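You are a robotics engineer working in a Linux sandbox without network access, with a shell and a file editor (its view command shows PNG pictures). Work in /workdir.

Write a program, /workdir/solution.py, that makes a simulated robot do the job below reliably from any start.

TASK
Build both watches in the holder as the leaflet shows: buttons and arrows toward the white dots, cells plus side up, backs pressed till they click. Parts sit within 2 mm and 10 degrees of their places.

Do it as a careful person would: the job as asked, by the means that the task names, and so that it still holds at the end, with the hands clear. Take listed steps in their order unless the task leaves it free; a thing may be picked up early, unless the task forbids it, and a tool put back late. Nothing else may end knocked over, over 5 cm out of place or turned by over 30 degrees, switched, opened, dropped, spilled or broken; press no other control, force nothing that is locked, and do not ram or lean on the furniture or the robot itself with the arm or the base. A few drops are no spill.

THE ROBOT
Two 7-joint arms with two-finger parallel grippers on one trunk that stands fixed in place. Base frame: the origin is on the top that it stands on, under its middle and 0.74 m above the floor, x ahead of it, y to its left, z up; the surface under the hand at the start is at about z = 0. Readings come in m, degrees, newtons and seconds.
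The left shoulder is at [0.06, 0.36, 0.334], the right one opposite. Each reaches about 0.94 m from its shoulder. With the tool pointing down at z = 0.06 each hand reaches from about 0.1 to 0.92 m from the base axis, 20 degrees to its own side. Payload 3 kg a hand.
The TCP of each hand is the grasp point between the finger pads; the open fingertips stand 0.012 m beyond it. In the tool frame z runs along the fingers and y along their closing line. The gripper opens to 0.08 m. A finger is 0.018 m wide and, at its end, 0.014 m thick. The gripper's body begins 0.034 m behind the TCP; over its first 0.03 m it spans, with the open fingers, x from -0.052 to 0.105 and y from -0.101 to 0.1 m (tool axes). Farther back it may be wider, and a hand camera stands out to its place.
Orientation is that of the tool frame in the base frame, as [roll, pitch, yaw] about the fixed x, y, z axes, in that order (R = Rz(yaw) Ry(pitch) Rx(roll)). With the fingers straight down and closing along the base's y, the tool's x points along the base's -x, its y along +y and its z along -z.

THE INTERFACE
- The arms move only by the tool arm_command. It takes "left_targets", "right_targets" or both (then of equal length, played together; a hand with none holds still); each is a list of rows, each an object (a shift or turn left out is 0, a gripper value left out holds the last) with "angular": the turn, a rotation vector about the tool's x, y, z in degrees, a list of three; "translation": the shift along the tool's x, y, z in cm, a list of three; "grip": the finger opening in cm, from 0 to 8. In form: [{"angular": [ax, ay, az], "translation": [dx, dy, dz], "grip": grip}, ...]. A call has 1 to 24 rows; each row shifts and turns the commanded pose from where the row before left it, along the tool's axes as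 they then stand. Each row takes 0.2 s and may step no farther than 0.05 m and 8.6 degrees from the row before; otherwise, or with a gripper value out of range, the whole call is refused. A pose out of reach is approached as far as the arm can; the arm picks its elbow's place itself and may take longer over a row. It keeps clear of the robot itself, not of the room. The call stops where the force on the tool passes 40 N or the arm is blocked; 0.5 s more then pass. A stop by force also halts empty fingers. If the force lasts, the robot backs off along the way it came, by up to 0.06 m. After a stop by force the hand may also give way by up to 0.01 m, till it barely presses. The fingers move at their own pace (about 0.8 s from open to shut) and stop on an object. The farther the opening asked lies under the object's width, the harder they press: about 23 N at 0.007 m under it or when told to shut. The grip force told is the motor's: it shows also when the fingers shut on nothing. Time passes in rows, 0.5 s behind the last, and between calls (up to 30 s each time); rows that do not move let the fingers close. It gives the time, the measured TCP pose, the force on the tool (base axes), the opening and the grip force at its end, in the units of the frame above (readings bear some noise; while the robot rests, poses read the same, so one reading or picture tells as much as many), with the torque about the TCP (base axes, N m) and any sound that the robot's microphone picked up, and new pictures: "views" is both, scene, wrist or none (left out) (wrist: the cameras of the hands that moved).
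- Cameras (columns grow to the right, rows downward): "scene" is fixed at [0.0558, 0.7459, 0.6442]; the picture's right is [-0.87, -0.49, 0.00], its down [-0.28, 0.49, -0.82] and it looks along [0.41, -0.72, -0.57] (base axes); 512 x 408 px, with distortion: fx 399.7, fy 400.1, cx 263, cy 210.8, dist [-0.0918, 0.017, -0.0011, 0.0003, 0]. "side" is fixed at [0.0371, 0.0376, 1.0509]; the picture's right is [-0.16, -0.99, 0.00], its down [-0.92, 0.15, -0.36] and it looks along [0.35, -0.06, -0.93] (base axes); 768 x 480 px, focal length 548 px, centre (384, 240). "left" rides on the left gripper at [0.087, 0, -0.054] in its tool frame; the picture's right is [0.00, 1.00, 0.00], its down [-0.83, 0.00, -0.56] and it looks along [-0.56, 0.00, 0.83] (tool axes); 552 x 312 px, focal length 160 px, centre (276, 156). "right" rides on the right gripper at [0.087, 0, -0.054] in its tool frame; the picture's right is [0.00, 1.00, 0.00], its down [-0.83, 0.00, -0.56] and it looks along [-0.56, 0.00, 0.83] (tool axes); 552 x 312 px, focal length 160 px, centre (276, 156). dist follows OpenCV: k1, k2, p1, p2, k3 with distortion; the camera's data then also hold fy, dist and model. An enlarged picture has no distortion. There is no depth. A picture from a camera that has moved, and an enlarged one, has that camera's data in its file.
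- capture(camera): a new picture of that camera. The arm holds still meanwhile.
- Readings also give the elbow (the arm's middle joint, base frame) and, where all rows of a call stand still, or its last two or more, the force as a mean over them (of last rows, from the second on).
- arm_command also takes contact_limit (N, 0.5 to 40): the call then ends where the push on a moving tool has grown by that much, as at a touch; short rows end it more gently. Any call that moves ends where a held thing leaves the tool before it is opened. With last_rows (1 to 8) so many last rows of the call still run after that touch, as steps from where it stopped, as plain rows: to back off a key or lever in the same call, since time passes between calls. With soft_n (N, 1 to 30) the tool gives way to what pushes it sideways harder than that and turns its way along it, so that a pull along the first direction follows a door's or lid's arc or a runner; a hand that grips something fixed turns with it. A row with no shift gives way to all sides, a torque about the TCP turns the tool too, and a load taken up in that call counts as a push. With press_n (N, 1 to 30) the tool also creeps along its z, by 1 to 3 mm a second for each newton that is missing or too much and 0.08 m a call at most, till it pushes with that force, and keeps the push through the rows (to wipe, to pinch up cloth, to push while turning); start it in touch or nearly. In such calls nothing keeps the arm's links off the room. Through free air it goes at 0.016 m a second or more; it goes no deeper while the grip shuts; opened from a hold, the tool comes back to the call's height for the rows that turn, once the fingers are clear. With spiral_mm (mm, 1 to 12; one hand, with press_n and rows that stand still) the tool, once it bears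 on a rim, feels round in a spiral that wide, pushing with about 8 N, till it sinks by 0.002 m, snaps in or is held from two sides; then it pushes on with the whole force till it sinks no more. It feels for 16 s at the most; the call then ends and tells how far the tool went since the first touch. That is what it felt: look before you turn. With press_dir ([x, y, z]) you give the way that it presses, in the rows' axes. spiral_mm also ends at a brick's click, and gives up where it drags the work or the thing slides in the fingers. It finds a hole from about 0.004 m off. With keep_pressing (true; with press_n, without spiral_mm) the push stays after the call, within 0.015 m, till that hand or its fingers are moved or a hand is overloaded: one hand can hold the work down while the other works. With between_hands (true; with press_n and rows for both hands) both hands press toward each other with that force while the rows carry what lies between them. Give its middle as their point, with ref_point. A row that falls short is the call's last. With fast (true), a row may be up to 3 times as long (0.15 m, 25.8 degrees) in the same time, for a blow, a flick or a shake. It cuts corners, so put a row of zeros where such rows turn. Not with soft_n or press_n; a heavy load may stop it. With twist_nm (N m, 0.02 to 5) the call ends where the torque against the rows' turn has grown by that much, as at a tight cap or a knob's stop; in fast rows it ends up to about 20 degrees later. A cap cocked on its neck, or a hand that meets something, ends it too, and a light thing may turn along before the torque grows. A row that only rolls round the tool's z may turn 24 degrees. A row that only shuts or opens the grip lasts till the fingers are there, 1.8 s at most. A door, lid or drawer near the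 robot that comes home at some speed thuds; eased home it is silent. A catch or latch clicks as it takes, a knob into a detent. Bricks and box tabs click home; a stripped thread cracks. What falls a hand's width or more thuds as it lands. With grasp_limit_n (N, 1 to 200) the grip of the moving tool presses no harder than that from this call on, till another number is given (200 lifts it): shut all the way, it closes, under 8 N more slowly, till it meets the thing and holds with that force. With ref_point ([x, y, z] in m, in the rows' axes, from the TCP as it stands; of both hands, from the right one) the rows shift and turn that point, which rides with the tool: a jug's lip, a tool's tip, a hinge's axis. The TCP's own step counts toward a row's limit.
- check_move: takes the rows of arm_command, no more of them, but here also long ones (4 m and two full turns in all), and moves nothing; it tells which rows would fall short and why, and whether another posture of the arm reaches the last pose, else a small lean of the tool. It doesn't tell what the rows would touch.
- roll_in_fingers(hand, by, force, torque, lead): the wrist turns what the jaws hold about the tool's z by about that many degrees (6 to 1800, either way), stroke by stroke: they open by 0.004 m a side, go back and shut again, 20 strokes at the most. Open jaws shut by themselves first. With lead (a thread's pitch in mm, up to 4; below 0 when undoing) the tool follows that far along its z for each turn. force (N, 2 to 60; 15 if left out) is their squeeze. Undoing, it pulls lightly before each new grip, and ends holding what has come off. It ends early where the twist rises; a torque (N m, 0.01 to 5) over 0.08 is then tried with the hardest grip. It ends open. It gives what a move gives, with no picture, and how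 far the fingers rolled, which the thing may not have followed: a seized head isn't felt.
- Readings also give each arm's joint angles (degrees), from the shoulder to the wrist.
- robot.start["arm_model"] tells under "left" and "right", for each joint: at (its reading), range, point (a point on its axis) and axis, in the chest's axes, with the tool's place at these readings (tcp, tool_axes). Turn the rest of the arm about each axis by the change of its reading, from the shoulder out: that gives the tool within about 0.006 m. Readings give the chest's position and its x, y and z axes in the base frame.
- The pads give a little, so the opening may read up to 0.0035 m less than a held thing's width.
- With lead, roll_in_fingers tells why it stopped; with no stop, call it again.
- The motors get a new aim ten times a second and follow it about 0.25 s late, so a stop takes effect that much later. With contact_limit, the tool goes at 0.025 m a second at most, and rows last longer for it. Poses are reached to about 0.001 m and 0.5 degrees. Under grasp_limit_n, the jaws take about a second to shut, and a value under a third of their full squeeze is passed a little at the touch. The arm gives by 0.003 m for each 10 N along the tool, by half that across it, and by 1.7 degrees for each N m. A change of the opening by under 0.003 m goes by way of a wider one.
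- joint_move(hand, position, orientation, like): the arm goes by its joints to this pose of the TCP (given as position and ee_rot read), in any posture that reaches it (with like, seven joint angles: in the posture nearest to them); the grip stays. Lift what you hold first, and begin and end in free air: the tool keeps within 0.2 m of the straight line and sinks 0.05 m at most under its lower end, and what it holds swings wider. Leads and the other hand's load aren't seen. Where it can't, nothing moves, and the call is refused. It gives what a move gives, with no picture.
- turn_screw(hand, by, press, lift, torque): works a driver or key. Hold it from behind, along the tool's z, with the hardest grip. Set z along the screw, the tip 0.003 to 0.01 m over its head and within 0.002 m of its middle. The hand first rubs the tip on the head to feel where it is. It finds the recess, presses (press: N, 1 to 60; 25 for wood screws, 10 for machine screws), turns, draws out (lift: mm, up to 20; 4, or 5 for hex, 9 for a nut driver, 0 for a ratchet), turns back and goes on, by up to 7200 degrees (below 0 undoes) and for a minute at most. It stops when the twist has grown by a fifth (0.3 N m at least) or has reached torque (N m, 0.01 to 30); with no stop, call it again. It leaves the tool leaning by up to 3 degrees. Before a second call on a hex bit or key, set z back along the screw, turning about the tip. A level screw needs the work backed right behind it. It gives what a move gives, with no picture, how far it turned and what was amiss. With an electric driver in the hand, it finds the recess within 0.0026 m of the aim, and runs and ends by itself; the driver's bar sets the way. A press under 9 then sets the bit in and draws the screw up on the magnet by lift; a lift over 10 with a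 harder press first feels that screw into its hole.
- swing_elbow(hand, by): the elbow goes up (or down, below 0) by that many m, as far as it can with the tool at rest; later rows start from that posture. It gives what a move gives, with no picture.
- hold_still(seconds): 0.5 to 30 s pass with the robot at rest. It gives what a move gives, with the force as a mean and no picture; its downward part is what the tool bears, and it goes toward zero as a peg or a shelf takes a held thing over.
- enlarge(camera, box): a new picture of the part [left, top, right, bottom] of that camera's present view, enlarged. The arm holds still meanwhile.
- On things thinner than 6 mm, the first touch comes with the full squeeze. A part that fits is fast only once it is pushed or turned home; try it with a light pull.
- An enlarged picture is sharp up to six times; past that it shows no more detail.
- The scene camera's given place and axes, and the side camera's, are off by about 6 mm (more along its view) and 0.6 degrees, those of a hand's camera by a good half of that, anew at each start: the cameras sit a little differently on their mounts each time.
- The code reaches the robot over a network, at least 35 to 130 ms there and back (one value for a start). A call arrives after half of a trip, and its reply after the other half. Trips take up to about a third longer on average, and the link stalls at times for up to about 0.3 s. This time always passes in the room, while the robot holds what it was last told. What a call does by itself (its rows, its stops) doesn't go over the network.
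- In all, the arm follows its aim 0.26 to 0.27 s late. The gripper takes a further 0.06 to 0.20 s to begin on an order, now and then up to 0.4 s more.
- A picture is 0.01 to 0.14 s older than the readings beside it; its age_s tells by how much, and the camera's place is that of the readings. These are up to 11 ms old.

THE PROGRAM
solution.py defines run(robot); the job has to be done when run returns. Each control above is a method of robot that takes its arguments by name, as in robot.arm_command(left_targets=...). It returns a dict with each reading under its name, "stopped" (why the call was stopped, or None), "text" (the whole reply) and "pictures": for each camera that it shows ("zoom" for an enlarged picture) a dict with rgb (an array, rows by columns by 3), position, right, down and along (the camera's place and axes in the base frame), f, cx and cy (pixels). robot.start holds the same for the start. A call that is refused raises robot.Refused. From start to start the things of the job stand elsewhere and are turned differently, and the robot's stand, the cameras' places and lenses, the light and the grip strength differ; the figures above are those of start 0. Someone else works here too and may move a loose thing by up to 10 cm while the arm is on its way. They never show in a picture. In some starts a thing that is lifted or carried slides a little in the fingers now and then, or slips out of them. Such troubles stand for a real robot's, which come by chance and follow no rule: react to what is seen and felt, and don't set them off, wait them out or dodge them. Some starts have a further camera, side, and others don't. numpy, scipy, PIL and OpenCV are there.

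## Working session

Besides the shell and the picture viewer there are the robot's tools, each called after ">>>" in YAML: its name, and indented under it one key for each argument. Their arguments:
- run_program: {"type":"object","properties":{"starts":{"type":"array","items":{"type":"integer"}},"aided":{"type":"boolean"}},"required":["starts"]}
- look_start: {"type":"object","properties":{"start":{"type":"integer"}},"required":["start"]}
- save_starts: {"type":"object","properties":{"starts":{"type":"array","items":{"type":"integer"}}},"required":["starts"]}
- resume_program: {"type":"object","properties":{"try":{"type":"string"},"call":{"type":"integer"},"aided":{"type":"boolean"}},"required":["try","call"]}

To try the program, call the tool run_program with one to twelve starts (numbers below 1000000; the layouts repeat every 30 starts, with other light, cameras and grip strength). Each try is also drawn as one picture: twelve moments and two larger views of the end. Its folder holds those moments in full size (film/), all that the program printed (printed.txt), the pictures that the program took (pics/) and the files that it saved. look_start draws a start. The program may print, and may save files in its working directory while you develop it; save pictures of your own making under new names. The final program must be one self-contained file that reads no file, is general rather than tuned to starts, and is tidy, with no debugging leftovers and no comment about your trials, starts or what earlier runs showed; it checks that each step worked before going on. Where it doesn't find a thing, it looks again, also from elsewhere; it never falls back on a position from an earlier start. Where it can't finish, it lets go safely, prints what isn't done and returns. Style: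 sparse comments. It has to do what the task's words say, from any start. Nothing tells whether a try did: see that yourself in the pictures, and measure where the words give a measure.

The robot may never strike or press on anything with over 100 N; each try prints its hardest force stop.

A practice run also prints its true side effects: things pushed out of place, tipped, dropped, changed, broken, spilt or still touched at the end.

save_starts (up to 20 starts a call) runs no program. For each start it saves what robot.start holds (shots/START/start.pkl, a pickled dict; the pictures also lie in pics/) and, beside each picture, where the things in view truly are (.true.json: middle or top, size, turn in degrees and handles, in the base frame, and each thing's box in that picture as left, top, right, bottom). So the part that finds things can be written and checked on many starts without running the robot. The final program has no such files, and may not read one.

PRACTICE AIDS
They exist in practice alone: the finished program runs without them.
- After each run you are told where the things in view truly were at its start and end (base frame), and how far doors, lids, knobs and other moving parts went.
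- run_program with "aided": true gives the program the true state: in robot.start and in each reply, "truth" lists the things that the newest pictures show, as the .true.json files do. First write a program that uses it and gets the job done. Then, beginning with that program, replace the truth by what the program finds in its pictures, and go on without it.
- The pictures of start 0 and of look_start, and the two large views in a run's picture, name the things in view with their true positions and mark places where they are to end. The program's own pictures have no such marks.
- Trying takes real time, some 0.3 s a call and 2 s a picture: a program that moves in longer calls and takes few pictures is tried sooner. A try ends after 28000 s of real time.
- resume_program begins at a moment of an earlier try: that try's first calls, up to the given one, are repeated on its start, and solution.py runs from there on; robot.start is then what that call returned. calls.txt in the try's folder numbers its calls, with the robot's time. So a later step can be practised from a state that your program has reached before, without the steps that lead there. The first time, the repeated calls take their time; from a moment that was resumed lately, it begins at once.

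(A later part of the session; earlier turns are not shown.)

```bash
cd /workdir && wc -l dev/src/* solution.py && ls
```

```text
   367 dev/src/a_vision.py
   160 dev/src/b_hands.py
   145 dev/src/c_table.py
   157 dev/src/d_plan.py
   456 dev/src/e_job.py
  1363 solution.py
  2648 total
dev
pics
runs
shots
solution.py
start0
view
```

```bash
cd /workdir && cat dev/src/a_vision.py
```

```text
"""Builds two watches in the twin holder, guided by the hand cameras."""
from contextlib import suppress
from functools import partial

import cv2
import numpy as np
from scipy.ndimage import distance_transform_edt, gaussian_filter1d, maximum_filter, uniform_filter1d
from scipy.spatial.transform import Rotation

MM = 0.001
DEG = np.pi / 180
UP = np.array([0.0, 0.0, 1.0])
GOOD = 0.78  # share of a model's edges that a sound fit meets
ROUND, KEY, FINE = 0, 1, 2  # kinds of edge: the same at any turn, showing the turn, seen only from near


# ---------------------------------------------------------------- poses

class Pose:
    def __init__(self, p=(0, 0, 0), R=None):
        self.p = np.array(p, float)
        self.R = np.eye(3) if R is None else np.array(R, float)

    def __matmul__(self, other):
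        return Pose(self(other.p), self.R @ other.R)

    def __call__(self, points):
        return np.asarray(points) @ self.R.T + self.p

    def inv(self):
        return Pose(-self.R.T @ self.p, self.R.T)

    def shifted(self, by):
        return Pose(self.p + by, self.R)

    def nudged(self, x):
        return Pose(self.p + x[:3], turn(x[3:]) @ self.R)

    def spun(self, angle):
        return Pose(self.p, self.R @ turn(UP * angle))

    @property
    def yaw(self):
        return np.arctan2(self.R[1, 0], self.R[0, 0])

    @property
    def tilt(self):
        return np.arccos(min(1.0, abs(self.R[2, 2])))


def turn(vector):
    return Rotation.from_rotvec(vector).as_matrix()


def rotvec(R):
    return Rotation.from_matrix(R).as_rotvec()


def level(p, yaw=0.0):
    return Pose(p, turn(UP * yaw))


def wrap(angle):
    return (angle + np.pi) % (2 * np.pi) - np.pi


def norm(v):
    return np.linalg.norm(v, axis=-1)


def unit(v):
    return v / (norm(v)[..., None] + 1e-12)


def heading(angle):
    return np.stack([np.cos(angle), np.sin(angle), 0 * angle], -1)


# ---------------------------------------------------------------- part models (mm, z up from the foot)

def circle(r, z, x=0.0, y=0.0, tag=0):
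    a = np.linspace(0, 2 * np.pi, max(12, int(4 * r)), endpoint=False)
    return edge_rows(r * heading(a) + [x, y, z], heading(a + np.pi / 2), 0, tag)


def line(a, b, radius=0.0, tag=0):
    """A straight edge; with a radius, a rounded one that shows as an outline."""
    a, b = np.array(a, float), np.array(b, float)
    n = max(2, int(norm(b - a) / 1.2))
    points = a + (np.arange(n)[:, None] + 0.5) / n * (b - a)
    return np.vstack([edge_rows(points, unit(b - a) + 0 * points, r, tag) for r in {radius, -radius}])


def polygon(corners, z, tag=0):
    return np.vstack([line((*a, z), (*b, z), tag=tag) for a, b in zip(corners, corners[1:] + corners[:1])])


def edge_rows(points, tangents, radius, tag):
    return np.c_[points * MM, tangents, np.full(len(points), radius * MM), np.full(len(points), tag)]


def in_profile(P, heights, outer, inner=None):
    r, z = np.hypot(P[..., 0], P[..., 1]), P[..., 2]
    inside = (z > heights[0] + 0.08) & (z < heights[-1] - 0.08) & (r < np.interp(z, heights, outer) - 0.08)
    return inside if inner is None else inside & (r > np.interp(z, heights, inner) + 0.08)


def in_box(P, middle, half, rounding=0.1):
    return norm(np.maximum(abs(P - middle) - half, 0)) < rounding - 0.03


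class Model:
    """A thing's edges (tagged ones show how it is turned), its solid, and marks that tell front from rear."""

    def __init__(self, name, edges, solid, radius=0.0, height=0.0, marks=(), raised=0.0):
        self.name, self.rows, self.solid = name, np.vstack(edges), lambda P: solid(P / MM - UP * raised)
        self.rows[:, 2] += raised * MM
        self.keyed = KEY in self.rows[:, 7]
        self.radius, self.height, self.marks = radius * MM, height * MM, np.array(marks)

    def outline(self, pose, margin):
        rim = (self.radius + margin) * heading(np.arange(16) * np.pi / 8)
        return pose(np.r_[rim, rim + UP * self.height])


def shell_model():
    a = np.linspace(0, 2 * np.pi, 12, endpoint=False)
    button_face = edge_rows(np.c_[25.6 + 0 * a, 2 * np.cos(a), 9 + 2 * np.sin(a)], np.c_[0 * a, -np.sin(a), np.cos(a)], 0, 1)
    edges = [circle(23, 14), circle(20.17, 14), button_face, line((22.8, 0, 9), (25.3, 0, 9), 2.6, 1),
             line((16.5, -7.5, 4.5), (16.5, 7.5, 4.5), tag=1)]
    for side in (-1, 1):
        edges.append(line((-9.7, 26 * side, 6.5), (9.7, 26 * side, 6.5), 0.8, 1))
        for x in (-12, -11, 11, 12):
            edges += [line((x, 21 * side, z), (x, 27.2 * side, z), 1, 1) for z in (4.5, 8.5)]
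            edges.append(line((x, 27.2 * side, 4.5), (x, 27.2 * side, 8.5), 1, 1))

    def solid(P):
        return (in_profile(P, [0, 2, 2.01, 8, 14], [23] * 5, [-1, -1, 19, 19, 20.17])
                | in_box(abs(P), (11.5, 23.6, 6.5), (0.5, 3.6, 2), 0.95) & (P[..., 2] > 0))
    marks = [(18.3, a, 4.6, 40) for a in (-6, 0, 6)] + [(r, 0, 11.7, 20) for r in (23.8, 24.5, 25.2)] + [(25.7, 0, 10, 20)]
    return Model('shell', edges, solid, 23, 14, marks, -0.5)


def board_model():
    outline = [tuple(p[:2]) for p in 18.5 * heading(np.linspace(29.5, 330.5, 19) * DEG)]
    edges = [circle(6.04, 4), circle(2.5, 4), polygon([(12.7, 0), (7.5, 3.55), (7.5, -3.55)], 4, 1)]
    for x0, x1, y0, y1 in ((4, 8, 7.5, 11.5), (-11, -6, 7, 11), (-11, -7, -11, -6), (2, 8, -11, -8)):
        for d in (-0.08, 0.27):
            corners = [(x0 + d, y0 + d), (x1 - d, y0 + d), (x1 - d, y1 - d), (x0 + d, y1 - d)]
            edges.append(polygon(corners, 4, 1))
    edges.append(polygon(outline, 3.85))
    return Model('board', edges, lambda P: in_profile(P, [0, 3.9], [18.1, 18.1]) & (P[..., 0] < 16), 18.5, 4, (), 0.45)


def pad_model():
    edges = [circle(21, 0), circle(3.05, 0, 32, tag=1)]
    for x in (-18.4, 18.4):
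        for y in (-20.6, 20.6):
            edges += [circle(r, z, x, y, 1) for r, z in ((4.05, 0), (4.05, 4.6), (2, 8))]
            edges.append(line((x, y, 0.5), (x, y, 4), 4.05, 1))

    def solid(P):
        return in_profile(P - np.sign(P) * [18.4, 20.6, 0], [0, 4.6, 8], [4.05, 4.05, 2])
    return Model('pad', edges, solid, 33, 8, [(32, 0, 0, 15)])


SHELL, BOARD, PAD = shell_model(), board_model(), pad_model()
RING = Model('ring', [circle(r, z) for r in (18.5, 12.65) for z in (0.8, 4.2)] + [circle(r, 5, tag=FINE) for r in (17.7, 13.45)],
             lambda P: in_profile(P, [0, 0.8, 4.2, 5], [17.7, 18.5, 18.5, 17.7], [13.45, 12.65, 12.65, 13.45]), 18.5, 5)
CELL = Model('cell', [circle(11.9, 4.85), circle(12.25, 4.45), circle(12.27, 0.7)],
             lambda P: in_profile(P, [0, 0.7, 4.45, 4.85], [11.6, 12.27, 12.27, 11.9]), 12.25, 5)
BACK = Model('back', [circle(22, 4), circle(22, 1.3), circle(7, 5.3)],
             lambda P: in_profile(P, [1.3, 4, 5.2], [22, 22, 7]), 22, 6)


# ---------------------------------------------------------------- pictures

class Shot:
    """A picture with its camera's pose (x right, y down, z along the view) and what may hide things in it."""

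    def __init__(self, picture, camera, screens=()):
        self.rgb = picture['rgb'].astype(np.float32)
        self.f, self.centre = picture['f'], np.array([picture['cx'], picture['cy']]) - 0.5
        self.camera, self.screens, self.maps = camera, list(screens), {}
        self.size = np.array(self.rgb.shape[1::-1])

    def project(self, P):
        d = (P - self.camera.p) @ self.camera.R
        return self.centre + self.f * d[..., :2] / np.maximum(d[..., 2:], 1e-3)

    def shows(self, uv, margin=3):
        return ((uv > margin) & (uv < self.size - 1 - margin)).all(-1)

    def sample(self, uv):
        uv = np.float32(uv)
        flat = uv.reshape(len(uv), -1, 2)
        found = cv2.remap(self.rgb, flat, None, cv2.INTER_LINEAR, borderMode=cv2.BORDER_REPLICATE)
        return found.reshape(*uv.shape[:-1], 3)

    def scale(self, P):
        return self.f / ((P - self.camera.p) @ self.camera.R[:, 2])

    def clear(self, P, screens=()):
        """Which points have a free line of sight."""
        reach = np.r_[0, 0.2, 0.4, 0.7, np.arange(1, 8, 0.5), np.arange(8, 90, 1.5)] * MM
        rays = P[:, None] + reach[:, None] * unit(self.camera.p - P)[:, None]
        free = self.shows(self.project(P))
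        for solid, pose in [*screens, *self.screens]:
            free &= ~solid(pose.inv()(rays)).any(1)
        return free

    def edges(self, model, pose, tag=None):
        """The model's visible edge points in its own frame, and their normals in the picture."""
        tags = [tag] if tag is not None else [ROUND, KEY] + [FINE] * bool(self.scale(pose.p) * MM > 3.2)
        rows = model.rows[np.isin(model.rows[:, 7], tags)]
        points, tangents = rows[:, :3], rows[:, 3:6]
        points = points + rows[:, 6:7] * unit(np.cross(tangents, pose.inv()(self.camera.p) - points))
        seen = self.clear(pose(points), [(model.solid, pose)])
        points = points[seen]
        along = unit(self.project(pose(points + 0.1 * MM * tangents[seen])) - self.project(pose(points)))
        return points, along[:, ::-1] * [1, -1]

    def match(self, uv, normals, width):
        """For each point, the offset along its normal to the likeliest edge, and that edge's contrast."""
        s = np.arange(-2 * width - 4, 2 * width + 4.1) / 2
        line_ = uv[:, None] + s[:, None] * normals[:, None]
        aside = normals[:, None, ::-1] * [1, -1]
        profile = sum(self.sample(line_ + k * aside) for k in (-2, -1, 0, 1, 2)) / 5
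        g = 2 * norm(gaussian_filter1d(profile, 1.4, axis=1, order=1))
        mid = g[:, 1:-1]
        peak = (mid >= g[:, :-2]) & (mid > g[:, 2:]) & (abs(s[1:-1]) <= width)
        merit = peak * np.sqrt(np.minimum(mid, 30)) * np.exp(-(s[1:-1] / width) ** 2)
        k, i = merit.argmax(1) + 1, np.arange(len(uv))
        a, b, c = g[i, k - 1], g[i, k], g[i, k + 1]
        return s[k] + np.clip((a - c) / (a - 2 * b + c - 1e-9), -1, 1) / 4, b * (merit.max(1) > 0)

    def edge_maps(self, blur):
        """How edge-like each pixel is, for each of twelve directions of the normal."""
        blur = 1.2 ** round(np.log(max(blur, 1)) / np.log(1.2))
        if blur in self.maps:
            return self.maps[blur]
        smooth = cv2.GaussianBlur(self.rgb, (0, 0), blur)
        gy, gx = np.gradient(smooth, axis=(0, 1))
        xx, xy, yy = (gx * gx).sum(2), (gx * gy).sum(2), (gy * gy).sum(2)
        g = np.array([np.sqrt(np.maximum(c * c * xx + 2 * c * s * xy + s * s * yy, 0))
                      for c, s, _ in np.float32(heading(np.arange(12) * np.pi / 12))]) * blur
        strength = g.max(0)
        crest = strength / (cv2.dilate(strength, np.ones((2 * round(2 * blur) + 1,) * 2)) + 0.1)
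        g = g / (g + 4)
        self.maps[blur] = (g - np.roll(g, 6, 0)) * crest
        return self.maps[blur]


def edge_score(shot, maps, P, normals):
    uv = np.rint(shot.project(P)).astype(int)
    inside = shot.shows(uv, 0)
    uv = np.clip(uv, 0, shot.size - 1)
    k = np.rint(np.arctan2(normals[..., 1], normals[..., 0]) * 12 / np.pi).astype(int) % 12
    return (maps[k, uv[..., 1], uv[..., 0]] * inside).mean(-1)


def slide(shot, model, pose, span, depth, tag=None, steps=(MM, 0.3 * MM)):
    """The shift, within span on the level and depth along the line of sight, that best lays edges on edges."""
    sight = pose.p - shot.camera.p
    for reach, step in zip((span, 1.2 * MM), steps):
        points, normals = shot.edges(model, pose, tag)
        if len(points) < 10:
            return pose, 0.0
        maps = shot.edge_maps(0.6 * step * shot.scale(pose.p))
        g = np.arange(-reach, reach + step / 2, step)
        shifts = np.stack(np.meshgrid(g, g, [0]), -1).reshape(-1, 1, 3)
        n = round(depth * model.radius / norm(sight) / step * 1.5)
        depths = np.arange(-n, n + 1)[:, None] / max(n, 1) * depth * unit(sight)
        every = slice(None, None, len(points) // 120 + 1)
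        score = edge_score(shot, maps, pose(points[every]) + (shifts + depths)[:, :, None], normals[every])
        i, k = np.unravel_index(score.argmax(), score.shape)
        pose = pose.shifted(shifts[i, 0])
    return pose.shifted(depths[k]), score.max() * np.sqrt(len(points))


def mark_merit(shot, model, pose):
    """How much the marks (radius, angle, height, angle to plain ground) stand out from what is beside them."""
    r, angle, z, gap = model.marks.T
    here, *beside = (pose(MM * (r[:, None] * heading((angle + k * gap) * DEG) + z[:, None] * UP)) for k in (0, 1, -1))
    colour, *others = (np.log(shot.sample(shot.project(P)) + 10) for P in (here, *beside))
    return (norm(colour - others).min(0) - 0.4) @ shot.clear(here, [(model.solid, pose)])


def spin(shot, model, pose):
    """The turn about the thing's own axis that best explains the picture."""
    maps = shot.edge_maps(0.3 * MM * shot.scale(pose.p))

    def merit(turned):
        points, normals = shot.edges(model, turned, 1)
        return (edge_score(shot, maps, turned(points), normals) - 0.07) * len(points) if len(points) else 0
    return max((pose.spun(angle) for angle in np.arange(0, 360, 3) * DEG), key=merit)


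def fit(shot, model, pose, slack, widths=(0.6, 0.4, 0.25, 0.25), tag=None):
    """Refines a pose on the edges, given its spread in place and angle. Also gives the share of edges met."""
    start, x, slack = pose, np.zeros(6), np.repeat(slack, 3)
    for width in widths:
        points, normals = shot.edges(model, pose, tag)
        if len(points) < 20:
            return start, 0.0
        uv = shot.project(pose(points))
        offset, contrast = shot.match(uv, normals, max(2, round(width * MM * shot.scale(pose.p))))

        def misses(x):
            return ((shot.project(start.nudged(x * slack)(points)) - uv) * normals).sum(1) - offset
        for _ in range(4):
            miss = misses(x)
            J = np.stack([(misses(x + 1e-3 * e) - miss) / 1e-3 for e in np.eye(6)], 1)
            w = np.minimum(contrast / 8, 1) / (1 + (miss / (2.5 * width)) ** 2) / 4
            x = x - np.linalg.solve(J.T @ (w[:, None] * J) + np.eye(6), J.T @ (w * miss) + x)
        pose = start.nudged(x * slack)
    return pose, float(np.mean((abs(misses(x)) < 1.2) & (contrast > 2)))


def shows_plus(shot, pose):
    """Whether a cell at this pose has the dark cross on its upper face."""
    g = np.arange(-5, 5.1, 0.25)
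    middles = np.stack(np.meshgrid(g, g, [5]), -1).reshape(-1, 1, 1, 3)
    star = 1.6 * heading((np.arange(0, 90, 10)[:, None] + 45 * np.arange(8)) * DEG)
    light = np.log(shot.sample(shot.project(pose(MM * (middles + star)))).mean(-1) + 10)
    return (light[..., 1::2].min(-1) - light[..., ::2].max(-1)).max() > 0.33


def locate(shot, model, guess, span, depth=0.0, turning=False, slack=(2 * MM, 2 * DEG)):
    """Like fit, but from a guess that is off by up to span and depth and, if turning, by any turn."""
    turning = turning and model.keyed
    pose = slide(shot, model, guess, span, depth, 0 if turning else None)[0]
    if turning:
        pose = spin(shot, model, fit(shot, model, pose, (slack[0], slack[1] / 4), tag=0)[0])
        pose = fit(shot, model, pose, slack, (1.0, 0.6))[0]
        if len(model.marks):
            both = [fit(shot, model, turned, slack) for turned in (pose, pose.spun(np.pi))]
            return max(both, key=lambda found: mark_merit(shot, model, found[0]) + 60 * found[1])
    pose, share = fit(shot, model, pose, slack)
    return pose, share + 0.15 * (model is CELL and shows_plus(shot, pose))


def leanings(pose, step, most):
    g = np.arange(-(most // step), most // step + 1) * step
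    return [pose.nudged(np.array([0, 0, 0, a, b, 0]) * DEG) for a in g for b in g if np.hypot(a, b) <= most]


def hunt(shot, model, guess, span, depth, slack=(2 * MM, 3 * DEG)):
    """Like locate, for a thing that is turned any way and may lie askew."""
    def merit(found):
        return (found[1] - 0.5 - 0.3 * min(found[0].tilt, 10 * DEG)) * np.sqrt(len(shot.edges(model, found[0])[0]))
    best = locate(shot, model, guess, span, depth, True, slack)
    if best[1] > GOOD:
        return best
    slack = (slack[0], 8 * DEG)
    rough = [slide(shot, model, pose, span, depth, 0, [1.5 * MM]) for pose in leanings(level(guess.p), 9, 40)]
    for pose, _ in sorted(rough, key=lambda found: -found[1])[:4]:
        pose = fit(shot, model, pose, (5 * MM, 8 * DEG), (1.5, 1.0, 0.6), 0)[0]
        best = max(best, locate(shot, model, pose, MM, 8 * MM, True, slack), key=merit)
    best = max(best, *(locate(shot, model, pose, 2 * MM, 8 * MM, False, slack) for pose in leanings(best[0], 3, 5)), key=merit)
    return max(locate(shot, model, best[0], MM, MM, True, slack), best, key=merit)


def follow(shot, model, pose, span, depth):
    """Finds a thing again near its last pose, also if it has since been turned or tipped."""
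    found = locate(shot, model, pose, span, depth, slack=(2 * MM, 3 * DEG))
    return found if found[1] > GOOD else max(found, hunt(shot, model, pose, span, depth), key=lambda result: result[1])
```

```bash
cd /workdir && cat dev/src/b_hands.py dev/src/c_table.py
```

```text
# ---------------------------------------------------------------- hands

TIP = 12 * MM  # fingertips beyond the TCP
OPEN = 0.08
ASKEW = 5 * DEG
SQUEEZE = 8  # newtons; more can shoot a thin disc out of the fingers
STILL = {'translation': [0, 0, 0]}
CAMERA = Pose((0.086, 0, -0.053), turn((0, -34.23 * DEG, 0)) @ turn(UP * 90 * DEG))


class Trouble(Exception):
    """A step did not work out."""


def down(p, yaw, lean=0.0):
    """The tool pointing down; at yaw 0 its camera is on the robot's side and looks ahead."""
    return Pose(p, turn(UP * yaw) @ turn((0, lean + np.pi, 0)))


def finger_solid(width):
    def solid(P):
        x, y, z = np.moveaxis(P / MM, -1, 0)
        y = abs(y) - width / MM / 2
        return (abs(x + 0.6) < 10) & (z < 13) & (y > np.where(z > -7, -0.7, 7)) & (y < 16 - 0.45 * np.minimum(z + 4, 0))
    return solid


def finger_seams(width):
    """Where the dark pads meet the bright fingers."""
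    front, top = width / MM / 2 + 9.87, width / MM / 2 + 8.48
    ends = [((8.1, front, -4.3), (8.1, front, 9.3)), ((6.4, top, -5.3), (-7.6, top, -5.3))]
    edges = [line(*np.multiply(pair, (1, side, 1))) for pair in ends for side in (-1, 1)]
    return Model('fingers', edges, lambda P: np.zeros(P.shape[:-1], bool))


class Hand:
    def __init__(self, robot, name):
        self.robot, self.name, self.side = robot, name, 1 if name == 'left' else -1
        self.shoulder, self.rest = np.array([0.06, 0.36 * self.side, 0]), (0.355, 0.566 * self.side, 0.33)
        self.lens, self.mount = robot.start['pictures'][name], CAMERA
        self.load, self.lost, self.lean, self.clicks, self.parked = None, False, 0.0, 0, False
        self.read(robot.start)
        self.aim, self.posture = self.pose, self.joints

    def read(self, reply):
        turned = Rotation.from_euler('xyz', reply[f'{self.name}_ee_rot'], degrees=True)
        self.pose = Pose(reply[f'{self.name}_position'], turned.as_matrix())
        self.width, self.joints = reply[f'{self.name}_width'], np.array(reply[f'{self.name}_joint angles']) * DEG
        self.force, self.stopped = np.array(reply[f'{self.name}_force']), reply.get('stopped')
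        self.lost |= 'left the tool' in str(self.stopped)
        self.clicks += any(word in str(reply.get('heard')) for word in ('snap', 'click'))

    def bearing(self, p):
        return np.arctan2(p[..., 1] - self.shoulder[1], p[..., 0] - self.shoulder[0])

    @property
    def yaw(self):
        """The yaw as in down(), with whole turns counted the way the last joint is wound."""
        wound = self.bearing(self.pose.p) + self.side * self.joints[6]
        return wound + wrap(np.arctan2(-self.pose.R[0, 1], self.pose.R[1, 1]) - wound)

    def holds(self):
        return self.load is not None and self.width > self.load.model.radius and not self.lost

    def holds_well(self):
        return self.load.share > 0.6 and (self.pose @ self.load.pose).tilt < ASKEW

    def rows(self, poses, step, swing=8 * DEG):
        rows, at = [], self.aim
        for pose in poses:
            shift, angle = pose.p - at.p, rotvec(at.R.T @ pose.R)
            n = int(max(norm(shift) / step, norm(angle) / swing)) + 1
            rows += [{'translation': (shift @ at.R @ turn(angle * i / n) * 100 / n).tolist(),
                      'angular': (angle / n / DEG).tolist()} for i in range(n)]
            at = pose
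        return rows

    def can_reach(self, poses):
        return 'fall short' not in self.robot.check_move(**{f'{self.name}_targets': self.rows(poses, 9, np.pi)})['text']

    def command(self, rows, **options):
        self.read(self.robot.arm_command(**{f'{self.name}_targets': rows}, **options))
        return not self.stopped

    def move(self, *poses, step=0.04, grip=None, **options):
        """Goes through the poses and comes to rest; tells whether it got to the last."""
        rows = self.rows(poses, step) + [STILL] * 2
        if grip is not None:
            rows[0] = {**rows[0], 'grip': grip * 100}
        done = all(self.command(rows[i:i + 24], **options) for i in range(0, len(rows), 24))
        miss = poses[-1].p - self.pose.p
        done = done and norm(miss) < 12 * MM and norm(rotvec(self.pose.R.T @ poses[-1].R)) < 4 * DEG
        self.aim = poses[-1].shifted(-miss * (0.8 if norm(miss) > 1.5 * MM else 0.4)) if done else self.pose
        self.parked = False
        return done

    def go(self, *poses, **options):
        if not self.move(*poses, **options):
            raise Trouble(f'the {self.name} hand did not get through: {self.stopped or "out of reach"}')

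    def lower(self, goal, across, along):
        """Creeps down onto a pose and retries till the reading agrees; tells whether the way was free."""
        for attempt in range(4):
            if attempt and not self.move(goal.shifted(3 * MM * UP)):
                return False
            if not self.move(goal, step=2 * MM, contact_limit=3):
                return False
            miss = goal.p - self.pose.p
            if norm(miss[:2]) < across and abs(miss[2]) < along:
                break
        return True

    def rise(self, height, **options):
        return self.move(Pose([*self.pose.p[:2], max(height, self.pose.p[2])], self.aim.R), **options)

    def contorted(self):
        return abs(self.joints[2]) > 75 * DEG

    def straighten(self):
        """Brings the elbow back into its usual posture, with the tool where it is."""
        angles = Rotation.from_matrix(self.pose.R).as_euler('xyz', degrees=True)
        with suppress(self.robot.Refused):
            self.read(self.robot.joint_move(hand=self.name, position=self.pose.p.tolist(), orientation=angles.tolist(),
                                            like=(self.posture / DEG).tolist()))
            self.aim = self.pose

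    def grip(self, width):
        self.command([{'grip': width * 100}] * (2 if width else 5), grasp_limit_n=SQUEEZE)

    def snap(self, points):
        """An enlarged picture that shows these points."""
        wide = Shot(self.lens, self.pose @ self.mount)
        uv = wide.project(points)
        half = wide.size * np.clip((np.ptp(uv, axis=0) / wide.size).max(), 1 / 6, 1) / 2
        middle = np.clip((uv.max(0) + uv.min(0)) / 2, half, wide.size - half)
        return self.enlarge(np.rint(np.r_[middle - half, middle + half]).astype(int).tolist())

    def enlarge(self, box):
        picture = self.robot.enlarge(camera=self.name, box=box)['pictures']['zoom']
        axes = Rotation.from_matrix(np.c_[picture['right'], picture['down'], picture['along']]).as_matrix()
        self.pose = Pose(self.pose.p, axes @ CAMERA.R.T)
        return Shot(picture, self.pose @ self.mount, [(finger_solid(self.width), self.pose)])

    def calibrate(self):
        """Finds how the camera sits on the hand from the open fingers in its picture."""
        seams = finger_seams(self.width)
        points = seams.rows[:, :3]
        shot = self.snap(self.pose(np.r_[points * 1.2, points]))
        shot.screens, shot.rgb = [], 60 * np.log(shot.rgb + 10)
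        g = np.arange(-10, 10.1, 0.8) * MM
        shifts = np.stack(np.meshgrid(g, g, g), -1).reshape(-1, 1, 3)
        outward = np.sign(points) * [0, 0.8 * MM, 0]
        inner, outer = (shot.sample(shot.project(self.pose(points + k * outward + shifts))).mean(-1) for k in (-1, 1))
        guess = self.pose @ Pose(shifts[np.minimum(outer - inner, 40).mean(1).argmax(), 0])
        seen, share = fit(shot, seams, guess, (2 * MM, 0.4 * DEG), (1.0, 0.6, 0.4, 0.4))
        if share > 0.7:
            self.mount = seen.inv() @ shot.camera
        return share > 0.7


# ---------------------------------------------------------------- the table from above

MAP_CORNER, MAP_SIZE = np.array([-0.05, -0.75, 0.015]), (750, 1500)  # one pixel a millimetre, rows along x
TILES = [[u, v, u + 220, v + 124] for u in (58, 274) for v in (0, 120)]
PAD_HEIGHT, RAIL_HEIGHT = 18 * MM, 12 * MM
SEAT = {SHELL: 0.0, BOARD: 2 * MM, RING: 6 * MM, CELL: 6 * MM, BACK: 13.7 * MM}  # a part's foot above the pad
LEAFLET_WIDTH, LEAFLET_HEIGHT, LEAFLET_SLOPE = 0.42, 0.27, 0.5


class Thing:
    def __init__(self, model, colour, pose, share=1.0):
        self.model, self.colour, self.pose, self.share = model, colour, pose, share


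def map_point(i, j):
    return MAP_CORNER + MM * np.stack([i, j, 0 * i], -1)


def map_index(P):
    return tuple(np.moveaxis(np.clip(np.rint((P - MAP_CORNER)[..., :2] / MM), 0, np.array(MAP_SIZE) - 1).astype(int), -1, 0))


def classify(tone, r, radius):
    """The models that a round patch suggests, and its colour."""
    def mean(values, inner, outer):
        return values[(r >= inner) & (r < outer)].mean()
    light, red, blue = tone.mean(2), tone[..., 0] - tone[..., 1], tone[..., 2] - tone[..., 1]
    if radius > 20:
        models = [BACK] * bool(mean(light, 8, 12) > max(-0.35, mean(light, 0, 6) + 0.15))
        for colour, tinted in (('orange', red > 0.3), ('teal', (red < -0.3) & (blue > -0.2))):
            if mean(tinted, 17, 26) > 0.2:
                return [PAD] if mean(tinted, 0, 14) > 0.8 else [SHELL, *models], colour
        return models, None
    if radius < 15:
        return [CELL] * bool(mean(light, 0, 10) > max(-0.2, mean(light, 14, 17) + 0.1)), None
    if mean((red < -0.25) & (blue < -0.2), 8, 17) > 0.3:
        return [BOARD, RING], None
    return [RING] * bool(mean(light, 14, 17) > max(0, mean(light, 0, 11) + 0.1)), None


class TopView:
    """Pictures from one place, laid flat on the table. Tone is log colour, relative to the table's."""

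    def __init__(self, shots):
        self.eye = shots[0].camera.p
        tone, source = np.zeros((*MAP_SIZE, 3), np.float32), np.zeros(MAP_SIZE, np.uint8)
        for number, shot in enumerate(shots, 1):
            lens = np.array([[shot.f, 0, shot.centre[0]], [0, shot.f, shot.centre[1]], [0, 0, 1]])
            warp = lens @ shot.camera.R.T @ np.c_[(0, MM, 0), (MM, 0, 0), MAP_CORNER - self.eye]
            flat = cv2.warpPerspective(np.log(shot.rgb + 6), warp, MAP_SIZE[::-1], borderValue=(-1e4,) * 3,
                                       flags=cv2.INTER_LINEAR | cv2.WARP_INVERSE_MAP)
            inside = flat[..., 0] > 0
            tone[inside], source[inside] = flat[inside], number
        tone[source > 0] -= np.median(tone[source > 0], axis=0)
        self.tone, self.seen = cv2.GaussianBlur(tone, (0, 0), 1), cv2.erode(source, np.ones((9, 9))) > 0
        seams = cv2.morphologyEx(source, cv2.MORPH_GRADIENT, np.ones((3, 3))) > 0
        gx, gy = np.gradient(self.tone, axis=(0, 1))
        square = ((gx + 1j * gy) ** 2).mean(2) * self.seen * ~seams
        self.contrast = np.sqrt(abs(square))
        self.grain = square / (self.contrast * (self.contrast + 0.03) + 1e-9)

    def rounds(self):
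        """Yields the place, likely models and colour of every round thing, the larger first."""
        k = np.arange(-30, 31)
        offset = k[:, None] + 1j * k
        for radius in (21.5, 18.5, 12.3):
            band = np.exp(-((abs(offset) - radius) / 1.2) ** 2)
            kernel = band / band.sum() * np.exp(2j * np.angle(offset))
            score = cv2.filter2D(self.grain.real, -1, kernel.real) + cv2.filter2D(self.grain.imag, -1, kernel.imag)
            peaks = np.argwhere(((score > 0.35) & (score == maximum_filter(score, 25)))[30:-30, 30:-30]) + 30
            for i, j in sorted(peaks, key=lambda peak: -score[tuple(peak)]):
                yield map_point(i, j), *classify(self.tone[i - 30:i + 31, j - 30:j + 31], abs(offset), radius)

    def guess(self, model, p):
        top, foot = {PAD: (PAD_HEIGHT, PAD_HEIGHT), SHELL: (0.022, 0.008)}.get(model, (0.016, RAIL_HEIGHT))
        return level([*(self.eye + (p - self.eye) * (top - self.eye[2]) / (p - self.eye)[2])[:2], foot])

    def steps(self):
        """Where the table gives way to something brighter beyond."""
        light = self.tone.mean(2)
        near, far = np.roll(light, 3, 0), np.roll(light, -3, 0)
        return np.clip(np.minimum((far - near) / 0.25, (near + 0.6) / 0.2), 0, 1) * self.seen


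class Table:
    """What several top views tell together: the leaflet's foot, with x pointing behind it, and the clutter."""

    def __init__(self, views):
        i, j = np.indices(MAP_SIZE)
        ranges = np.array([norm(map_point(i, j) - view.eye) + 9 * ~view.seen for view in views])
        contrast, light = (np.choose(ranges.argmin(0), maps) for maps in zip(*[(v.contrast, v.tone.mean(2)) for v in views]))
        self.busy = (contrast > 0.035) | (ranges.min(0) > 9)
        self.bare = ~self.busy & (abs(light) < 0.45)
        steps, best = np.max([view.steps() for view in views], axis=0), 0.3
        self.leaflet = level((max(map_point(*np.nonzero(view.seen))[:, 0].max() for view in views), 0, 0))
        for yaw in np.arange(-25, 25, 0.5) * DEG:
            frame = level((0.36, 0, 0), yaw) @ Pose((0, -0.6, 0))
            warp = np.c_[frame.R[1::-1, 1::-1], (frame.p - MAP_CORNER)[1::-1] / MM]
            strip = cv2.warpAffine(steps, warp, (1200, 280), flags=cv2.INTER_LINEAR | cv2.WARP_INVERSE_MAP)
            score = uniform_filter1d(strip, round(LEAFLET_WIDTH / MM), axis=1, mode='constant')
            if score.max() > best:
                best, (i, j) = score.max(), np.unravel_index(score.argmax(), score.shape)
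                self.leaflet = frame @ Pose((i * MM, j * MM, 0))

    def printed(self, p):
        """Whether a thing seen at this point can only be a picture on the leaflet."""
        x, y, _ = self.leaflet.inv()(p)
        return x > 0 and abs(y) < LEAFLET_WIDTH / 2


def pad_beneath(shot, part, colour):
    """The holder's pad under a shell or back, if its pegs show around it."""
    sight = part.pose.p - shot.camera.p
    raised = part.pose.shifted(sight / sight[2] * (PAD_HEIGHT + SEAT[part.model] - part.pose.p[2]))
    pad = level((*raised.p[:2], PAD_HEIGHT), raised.yaw)
    shot.screens += [(SHELL.solid, pad), (part.model.solid, raised)]
    pad, share = locate(shot, PAD, pad, MM, turning=True, slack=(MM, DEG))
    if share < 0.55 or part.pose.tilt > 6 * DEG:
        return []
    part.pose = raised
    return [Thing(PAD, colour, pad, share)]


def scan(hand, things, wanted, dropped):
    """Looks over the table from where the hand is, and adds each thing that a closer picture bears out."""
    def new(model, p):
        return all(norm((p - other.pose.p)[:2]) > (10 * MM if model is dropped or other.model is PAD else other.model.radius)
                   for other in things)
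    view = TopView([hand.enlarge(box) for box in TILES])
    for p, models, colour in view.rounds():
        models = [model for model in models if wanted(p) and new(model, p)]
        if models:
            shot, found = hand.snap(models[0].outline(view.guess(models[0], p), 10 * MM)), []
            for model in models:
                search = hunt if model is dropped else partial(locate, turning=True)
                found.append((*search(shot, model, view.guess(model, p), 6 * MM, 22 * MM, slack=(6 * MM, 2 * DEG)), model))
                if found[-1][1] > 0.85:
                    break
            pose, share, model = max(found, key=lambda result: result[1])
            if share > 0.62 and new(model, pose.p):
                part = Thing(model, colour if model in (PAD, SHELL) else None, pose, share)
                things += [part] + (pad_beneath(shot, part, colour) if model in (SHELL, BACK) else [])
    return view
```

```bash
cd /workdir && cat dev/src/d_plan.py
```

```text
# ---------------------------------------------------------------- planning
# A stance is a row of x, y, z, yaw and lean of the tool pointing down.

CRUISE = 0.075
YAWS = np.arange(-300, 301, 5) * DEG
LEANS = np.array([0, 4, -4, 8, -8, 16, -16, 24, -24, 30, -27]) * DEG
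BODY = np.array([(x, y, -0.034) for x in np.linspace(-0.052, 0.105, 5) for y in np.linspace(-0.101, 0.101, 5)])
BULK = np.array([(0, 0, -0.07, 0.052), (0, 0.075, -0.07, 0.026), (0, -0.075, -0.07, 0.026), (0.075, 0, -0.07, 0.03)])  # balls
LOW_CORNERS = np.array([(0.105, 0, -0.042), (-0.052, 0, -0.034)])
TOO_COSTLY = 12

# Height of the fingertips above a part's foot in the grip.
TIPS = {SHELL: 10.3 * MM, BOARD: 0.3 * MM, RING: 0.7 * MM, CELL: 0.7 * MM, BACK: 1.0 * MM}


def stances(p, yaw, lean):
    return np.stack(np.broadcast_arrays(*p, yaw, lean), -1)


def stance_pose(stance):
    return down(stance[:3], *stance[3:])


def grasp_pose(model, pose, yaw=0.0, lean=0.0):
    """The tool's pose for a grip. A flat part that slopes against the fingertips is taken near their low corner."""
    tips = down(pose(UP * TIPS[model]), yaw, lean)
    slope = 0 if model is SHELL else tips.R[:, 0] @ pose.R[:, 2]
    return tips @ Pose((np.interp(slope, (-0.25, -0.05, 0.05, 0.25), (-5.5, 0, 0, 5.5)) * MM, 0, -TIP))


def margin(hand, leaflet, stance):
    """How far each stance is from the nearest limit: reach, the last joint's range, leaflet, table, the robot itself."""
    p, yaw, lean = stance[:, :3], stance[:, 3], stance[:, 4]
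    R = Rotation.from_euler('yz', np.c_[lean + np.pi, yaw]).as_matrix()
    body, balls, corners = (p[:, None] + points[:, :3] @ R.transpose(0, 2, 1) for points in (BODY, BULK, LOW_CORNERS))
    own, other = hand.shoulder[:2], hand.shoulder[:2] * [1, -1]
    outward = (p - 0.21 * R[:, :, 2])[:, :2] - own
    reach, twist = norm(outward), hand.side * (yaw - hand.bearing(p)) / DEG
    x, y, z = np.moveaxis(leaflet.inv()(body), -1, 0)
    page = np.max([z * LEAFLET_SLOPE - x, abs(y) - LEAFLET_WIDTH / 2 - 0.025, z - LEAFLET_HEIGHT], axis=0)
    bases = np.minimum(norm(balls[..., :2] - own), norm(balls[..., :2] - other)) - BULK[:, 3] - 0.11
    wrist, post = norm(own + outward - 0.088 * unit(outward) - other) - 0.176, norm(body[..., :2]) - 0.02
    return np.min([reach - 0.278, 0.8 - reach, (twist + 195) * MM, (105 - twist) * MM, wrist,
                   page.min(1), bases.min(1), post.min(1), corners[..., 2].min(1) - 0.013], axis=0)


def route(hand, leaflet, goal, shun=()):
    """Poses from the hand's stance to another, with room to turn, and round the points to shun."""
    start = np.r_[hand.pose.p, hand.yaw, hand.lean]
    height = 2 * CRUISE if max(start[2], goal[2]) > 2 * CRUISE else min(goal[2], CRUISE)
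    first, last = (np.r_[end[:2], max(end[2], height), end[3:]] for end in (start, goal))
    middle = (first + last) / 2
    ways = [[first, middle, middle, last]]
    vias = [(x, y) for x in np.arange(0.15, 0.46, 0.05) for y in np.arange(-0.3, 0.31, 0.1)]
    for via in vias + [(p + 0.07 * heading(k * np.pi / 4))[:2] for p in shun for k in range(8)]:
        ways.append([first, np.r_[via, middle[2:]], np.r_[via, middle[2:]], last])
        ways.append([first, np.r_[via, middle[2], first[3:]], np.r_[via, middle[2], last[3:]], last])
    ways = np.array(ways)
    legs = np.diff(ways, axis=1)
    along = ways[:, :-1, None] + legs[:, :, None] * np.linspace(0, 1, 10)[:, None]
    margins = margin(hand, leaflet, along.reshape(-1, 5)).reshape(len(ways), -1)
    shortfall = np.maximum(min(0.01, margins[0, 0], margins[0, -1]) - margins.min(1), 0)
    effort = np.maximum(norm(legs[..., :3]), 0.25 * abs(legs[..., 3])).sum(1) + norm(legs[..., :3]).sum(1)
    for p in shun:
        effort += 20 * np.maximum(0.055 - norm(along[..., :2] - p[:2]), 0).max((1, 2))
    way = [start, *ways[(effort + 200 * shortfall).argmin()], goal]
    return [stance_pose(stance) for a, b in zip(way, way[1:]) if norm(b - a) > 1e-6
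            for stance in np.linspace(a, b, int(abs(b[3] - a[3]) / (120 * DEG)) + 2)[1:]] or [stance_pose(goal)]


def off_key(part, yaws):
    """Degrees between the closing line and the part's button or flat."""
    return np.arcsin(abs(np.cos(yaws - part.pose.yaw))) / DEG


class Planner:
    """Prices the ways of standing over a place; what has failed once is barred."""

    def __init__(self):
        self.table, self.barred = None, []

    def stand_cost(self, hand, p, yaws, lean):
        cost = np.exp(np.minimum(-margin(hand, self.table.leaflet, stances(p, yaws, lean)) / (6 * MM), 20))
        cost += 0.1 * abs(yaws - hand.bearing(p) / 2) + 0.08 * abs(lean) / DEG
        for who, where, yaw, leaning in self.barred:
            if who is hand and norm((where - p)[:2]) < 0.02 and abs(leaning - lean) < DEG:
                cost += TOO_COSTLY * (abs(yaws - yaw) < 18 * DEG)
        return cost

    def finger_cost(self, part, others, yaws):
        """What the fingers would meet beside the part, and how well they would hold it."""
        x, y = np.meshgrid(np.arange(-10, 11, 2) * MM, part.model.radius + np.arange(6, 22) * MM)
        spots = np.r_[(x + 1j * y).ravel(), (x - 1j * y).ravel()] * np.exp(1j * yaws)[:, None]
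        spots = part.pose.p + np.stack([spots.real, spots.imag, 0 * spots.real], -1)
        tips = part.pose.p[2] + TIPS[part.model]
        cost = np.interp(tips, (6 * MM, 18 * MM), (8, 1)) * self.table.busy[map_index(spots)].mean(1)
        for other in others:
            if other.pose.p[2] + other.model.height > tips:
                local = abs(other.pose.inv()(spots))
                if other.model is PAD:
                    hit = (local[..., :2] < (0.045, 0.039)).all(-1) if tips < PAD_HEIGHT else norm(local[..., :2] - (0.0184, 0.0206)) < 5 * MM
                else:
                    hit = norm(local[..., :2]) < other.model.radius + (5 if other.model is SHELL else 1) * MM
                cost += 2 * hit.any(1) + 10 * hit.mean(1)
        cost += (heading(yaws + np.pi / 2) @ part.pose.R[:, 2] / (6 * DEG)) ** 2
        if part.model is SHELL:
            cost += 0.5 * np.maximum(34 - off_key(part, yaws), 0)
        if part.model is BOARD:
            cost += 0.2 * np.clip(40 - off_key(part, yaws), 0, 10)
        return cost

    def place_cost(self, hand, part, target, grip_yaws, lean):
        """For each yaw of the grip, the cheapest cost and yaw of setting the part at the target."""
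        yaws = YAWS + (wrap(target.yaw - part.pose.yaw + grip_yaws[0] - YAWS[0]) if part.model.keyed else 0)
        turns = yaws - grip_yaws[:, None]
        cost = self.stand_cost(hand, grasp_pose(part.model, target).p, yaws, lean) + 0.15 * abs(turns)
        if part.model.keyed:
            cost[abs(wrap(part.pose.yaw + turns - target.yaw)) > DEG] = np.inf
        return cost.min(1), yaws[cost.argmin(1)]

    def grip(self, hands, part, others, target):
        """The cheapest grip as (cost, hand, yaw, lean); one that can't go straight to the target pays for a regrip."""
        fingers, options = self.finger_cost(part, others, YAWS), []
        for hand in hands:
            for lean in LEANS:
                cost = fingers + self.stand_cost(hand, grasp_pose(part.model, part.pose).p, YAWS, lean) + 0.15 * hand.parked
                if part.model is SHELL:  # leaning fingers get deepest with a lug under their middle
                    cost += 0.25 * abs(lean) * np.minimum(abs(off_key(part, YAWS) - 62), 15)
                else:
                    cost += 3 * (abs(lean) > 10 * DEG)
                if part.pose.tilt < ASKEW:
                    cost += np.minimum(self.place_cost(hand, part, target, YAWS, lean)[0], TOO_COSTLY)
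                options.append((cost.min(), hand, YAWS[cost.argmin()], lean))
        return min(options, key=lambda option: option[0])

    def stand(self, hands, p, leans=LEANS, closing=np.zeros(3)):
        """The cheapest way to stand at a point, closing along a line if one is given, as (cost, hand, yaw, lean)."""
        options = []
        for hand in hands:
            for lean in leans:
                cost = self.stand_cost(hand, p, YAWS, lean) + (0.5 if hand.parked else 0.2 * abs(YAWS - hand.yaw))
                cost += 10 * (heading(YAWS) @ closing) ** 2
                options.append((cost.min(), hand, YAWS[cost.argmin()], lean))
        return min(options, key=lambda option: option[0])

    def free_spot(self, hand, hands, things, near):
        """A bare place on the table that this hand reaches, if possible with room for either hand."""
        grid = np.stack(np.meshgrid(np.arange(0.15, 0.5, 0.01), np.arange(-0.4, 0.4, 0.01), [0]), -1).reshape(-1, 3)
        room = distance_transform_edt(self.table.bare)[map_index(grid)] * MM
        for thing in things:
            room = np.minimum(room, norm((grid - thing.pose.p)[:, :2]) - thing.model.radius - 0.02 * (thing.model is PAD))
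        free = {one: np.minimum([margin(one, self.table.leaflet, stances((grid + UP * 0.02).T, yaw * DEG, hand.lean))
                                 for yaw in (-60, 0, 60)], 0.015) for one in hands}
        merit = np.minimum(room, 0.055) + 5 * free[hand].max(0) - 0.01 * norm(grid - near)
        return grid[(merit + 0.15 * np.maximum(sum(free.values()).sum(0), -0.1)).argmax()]
```

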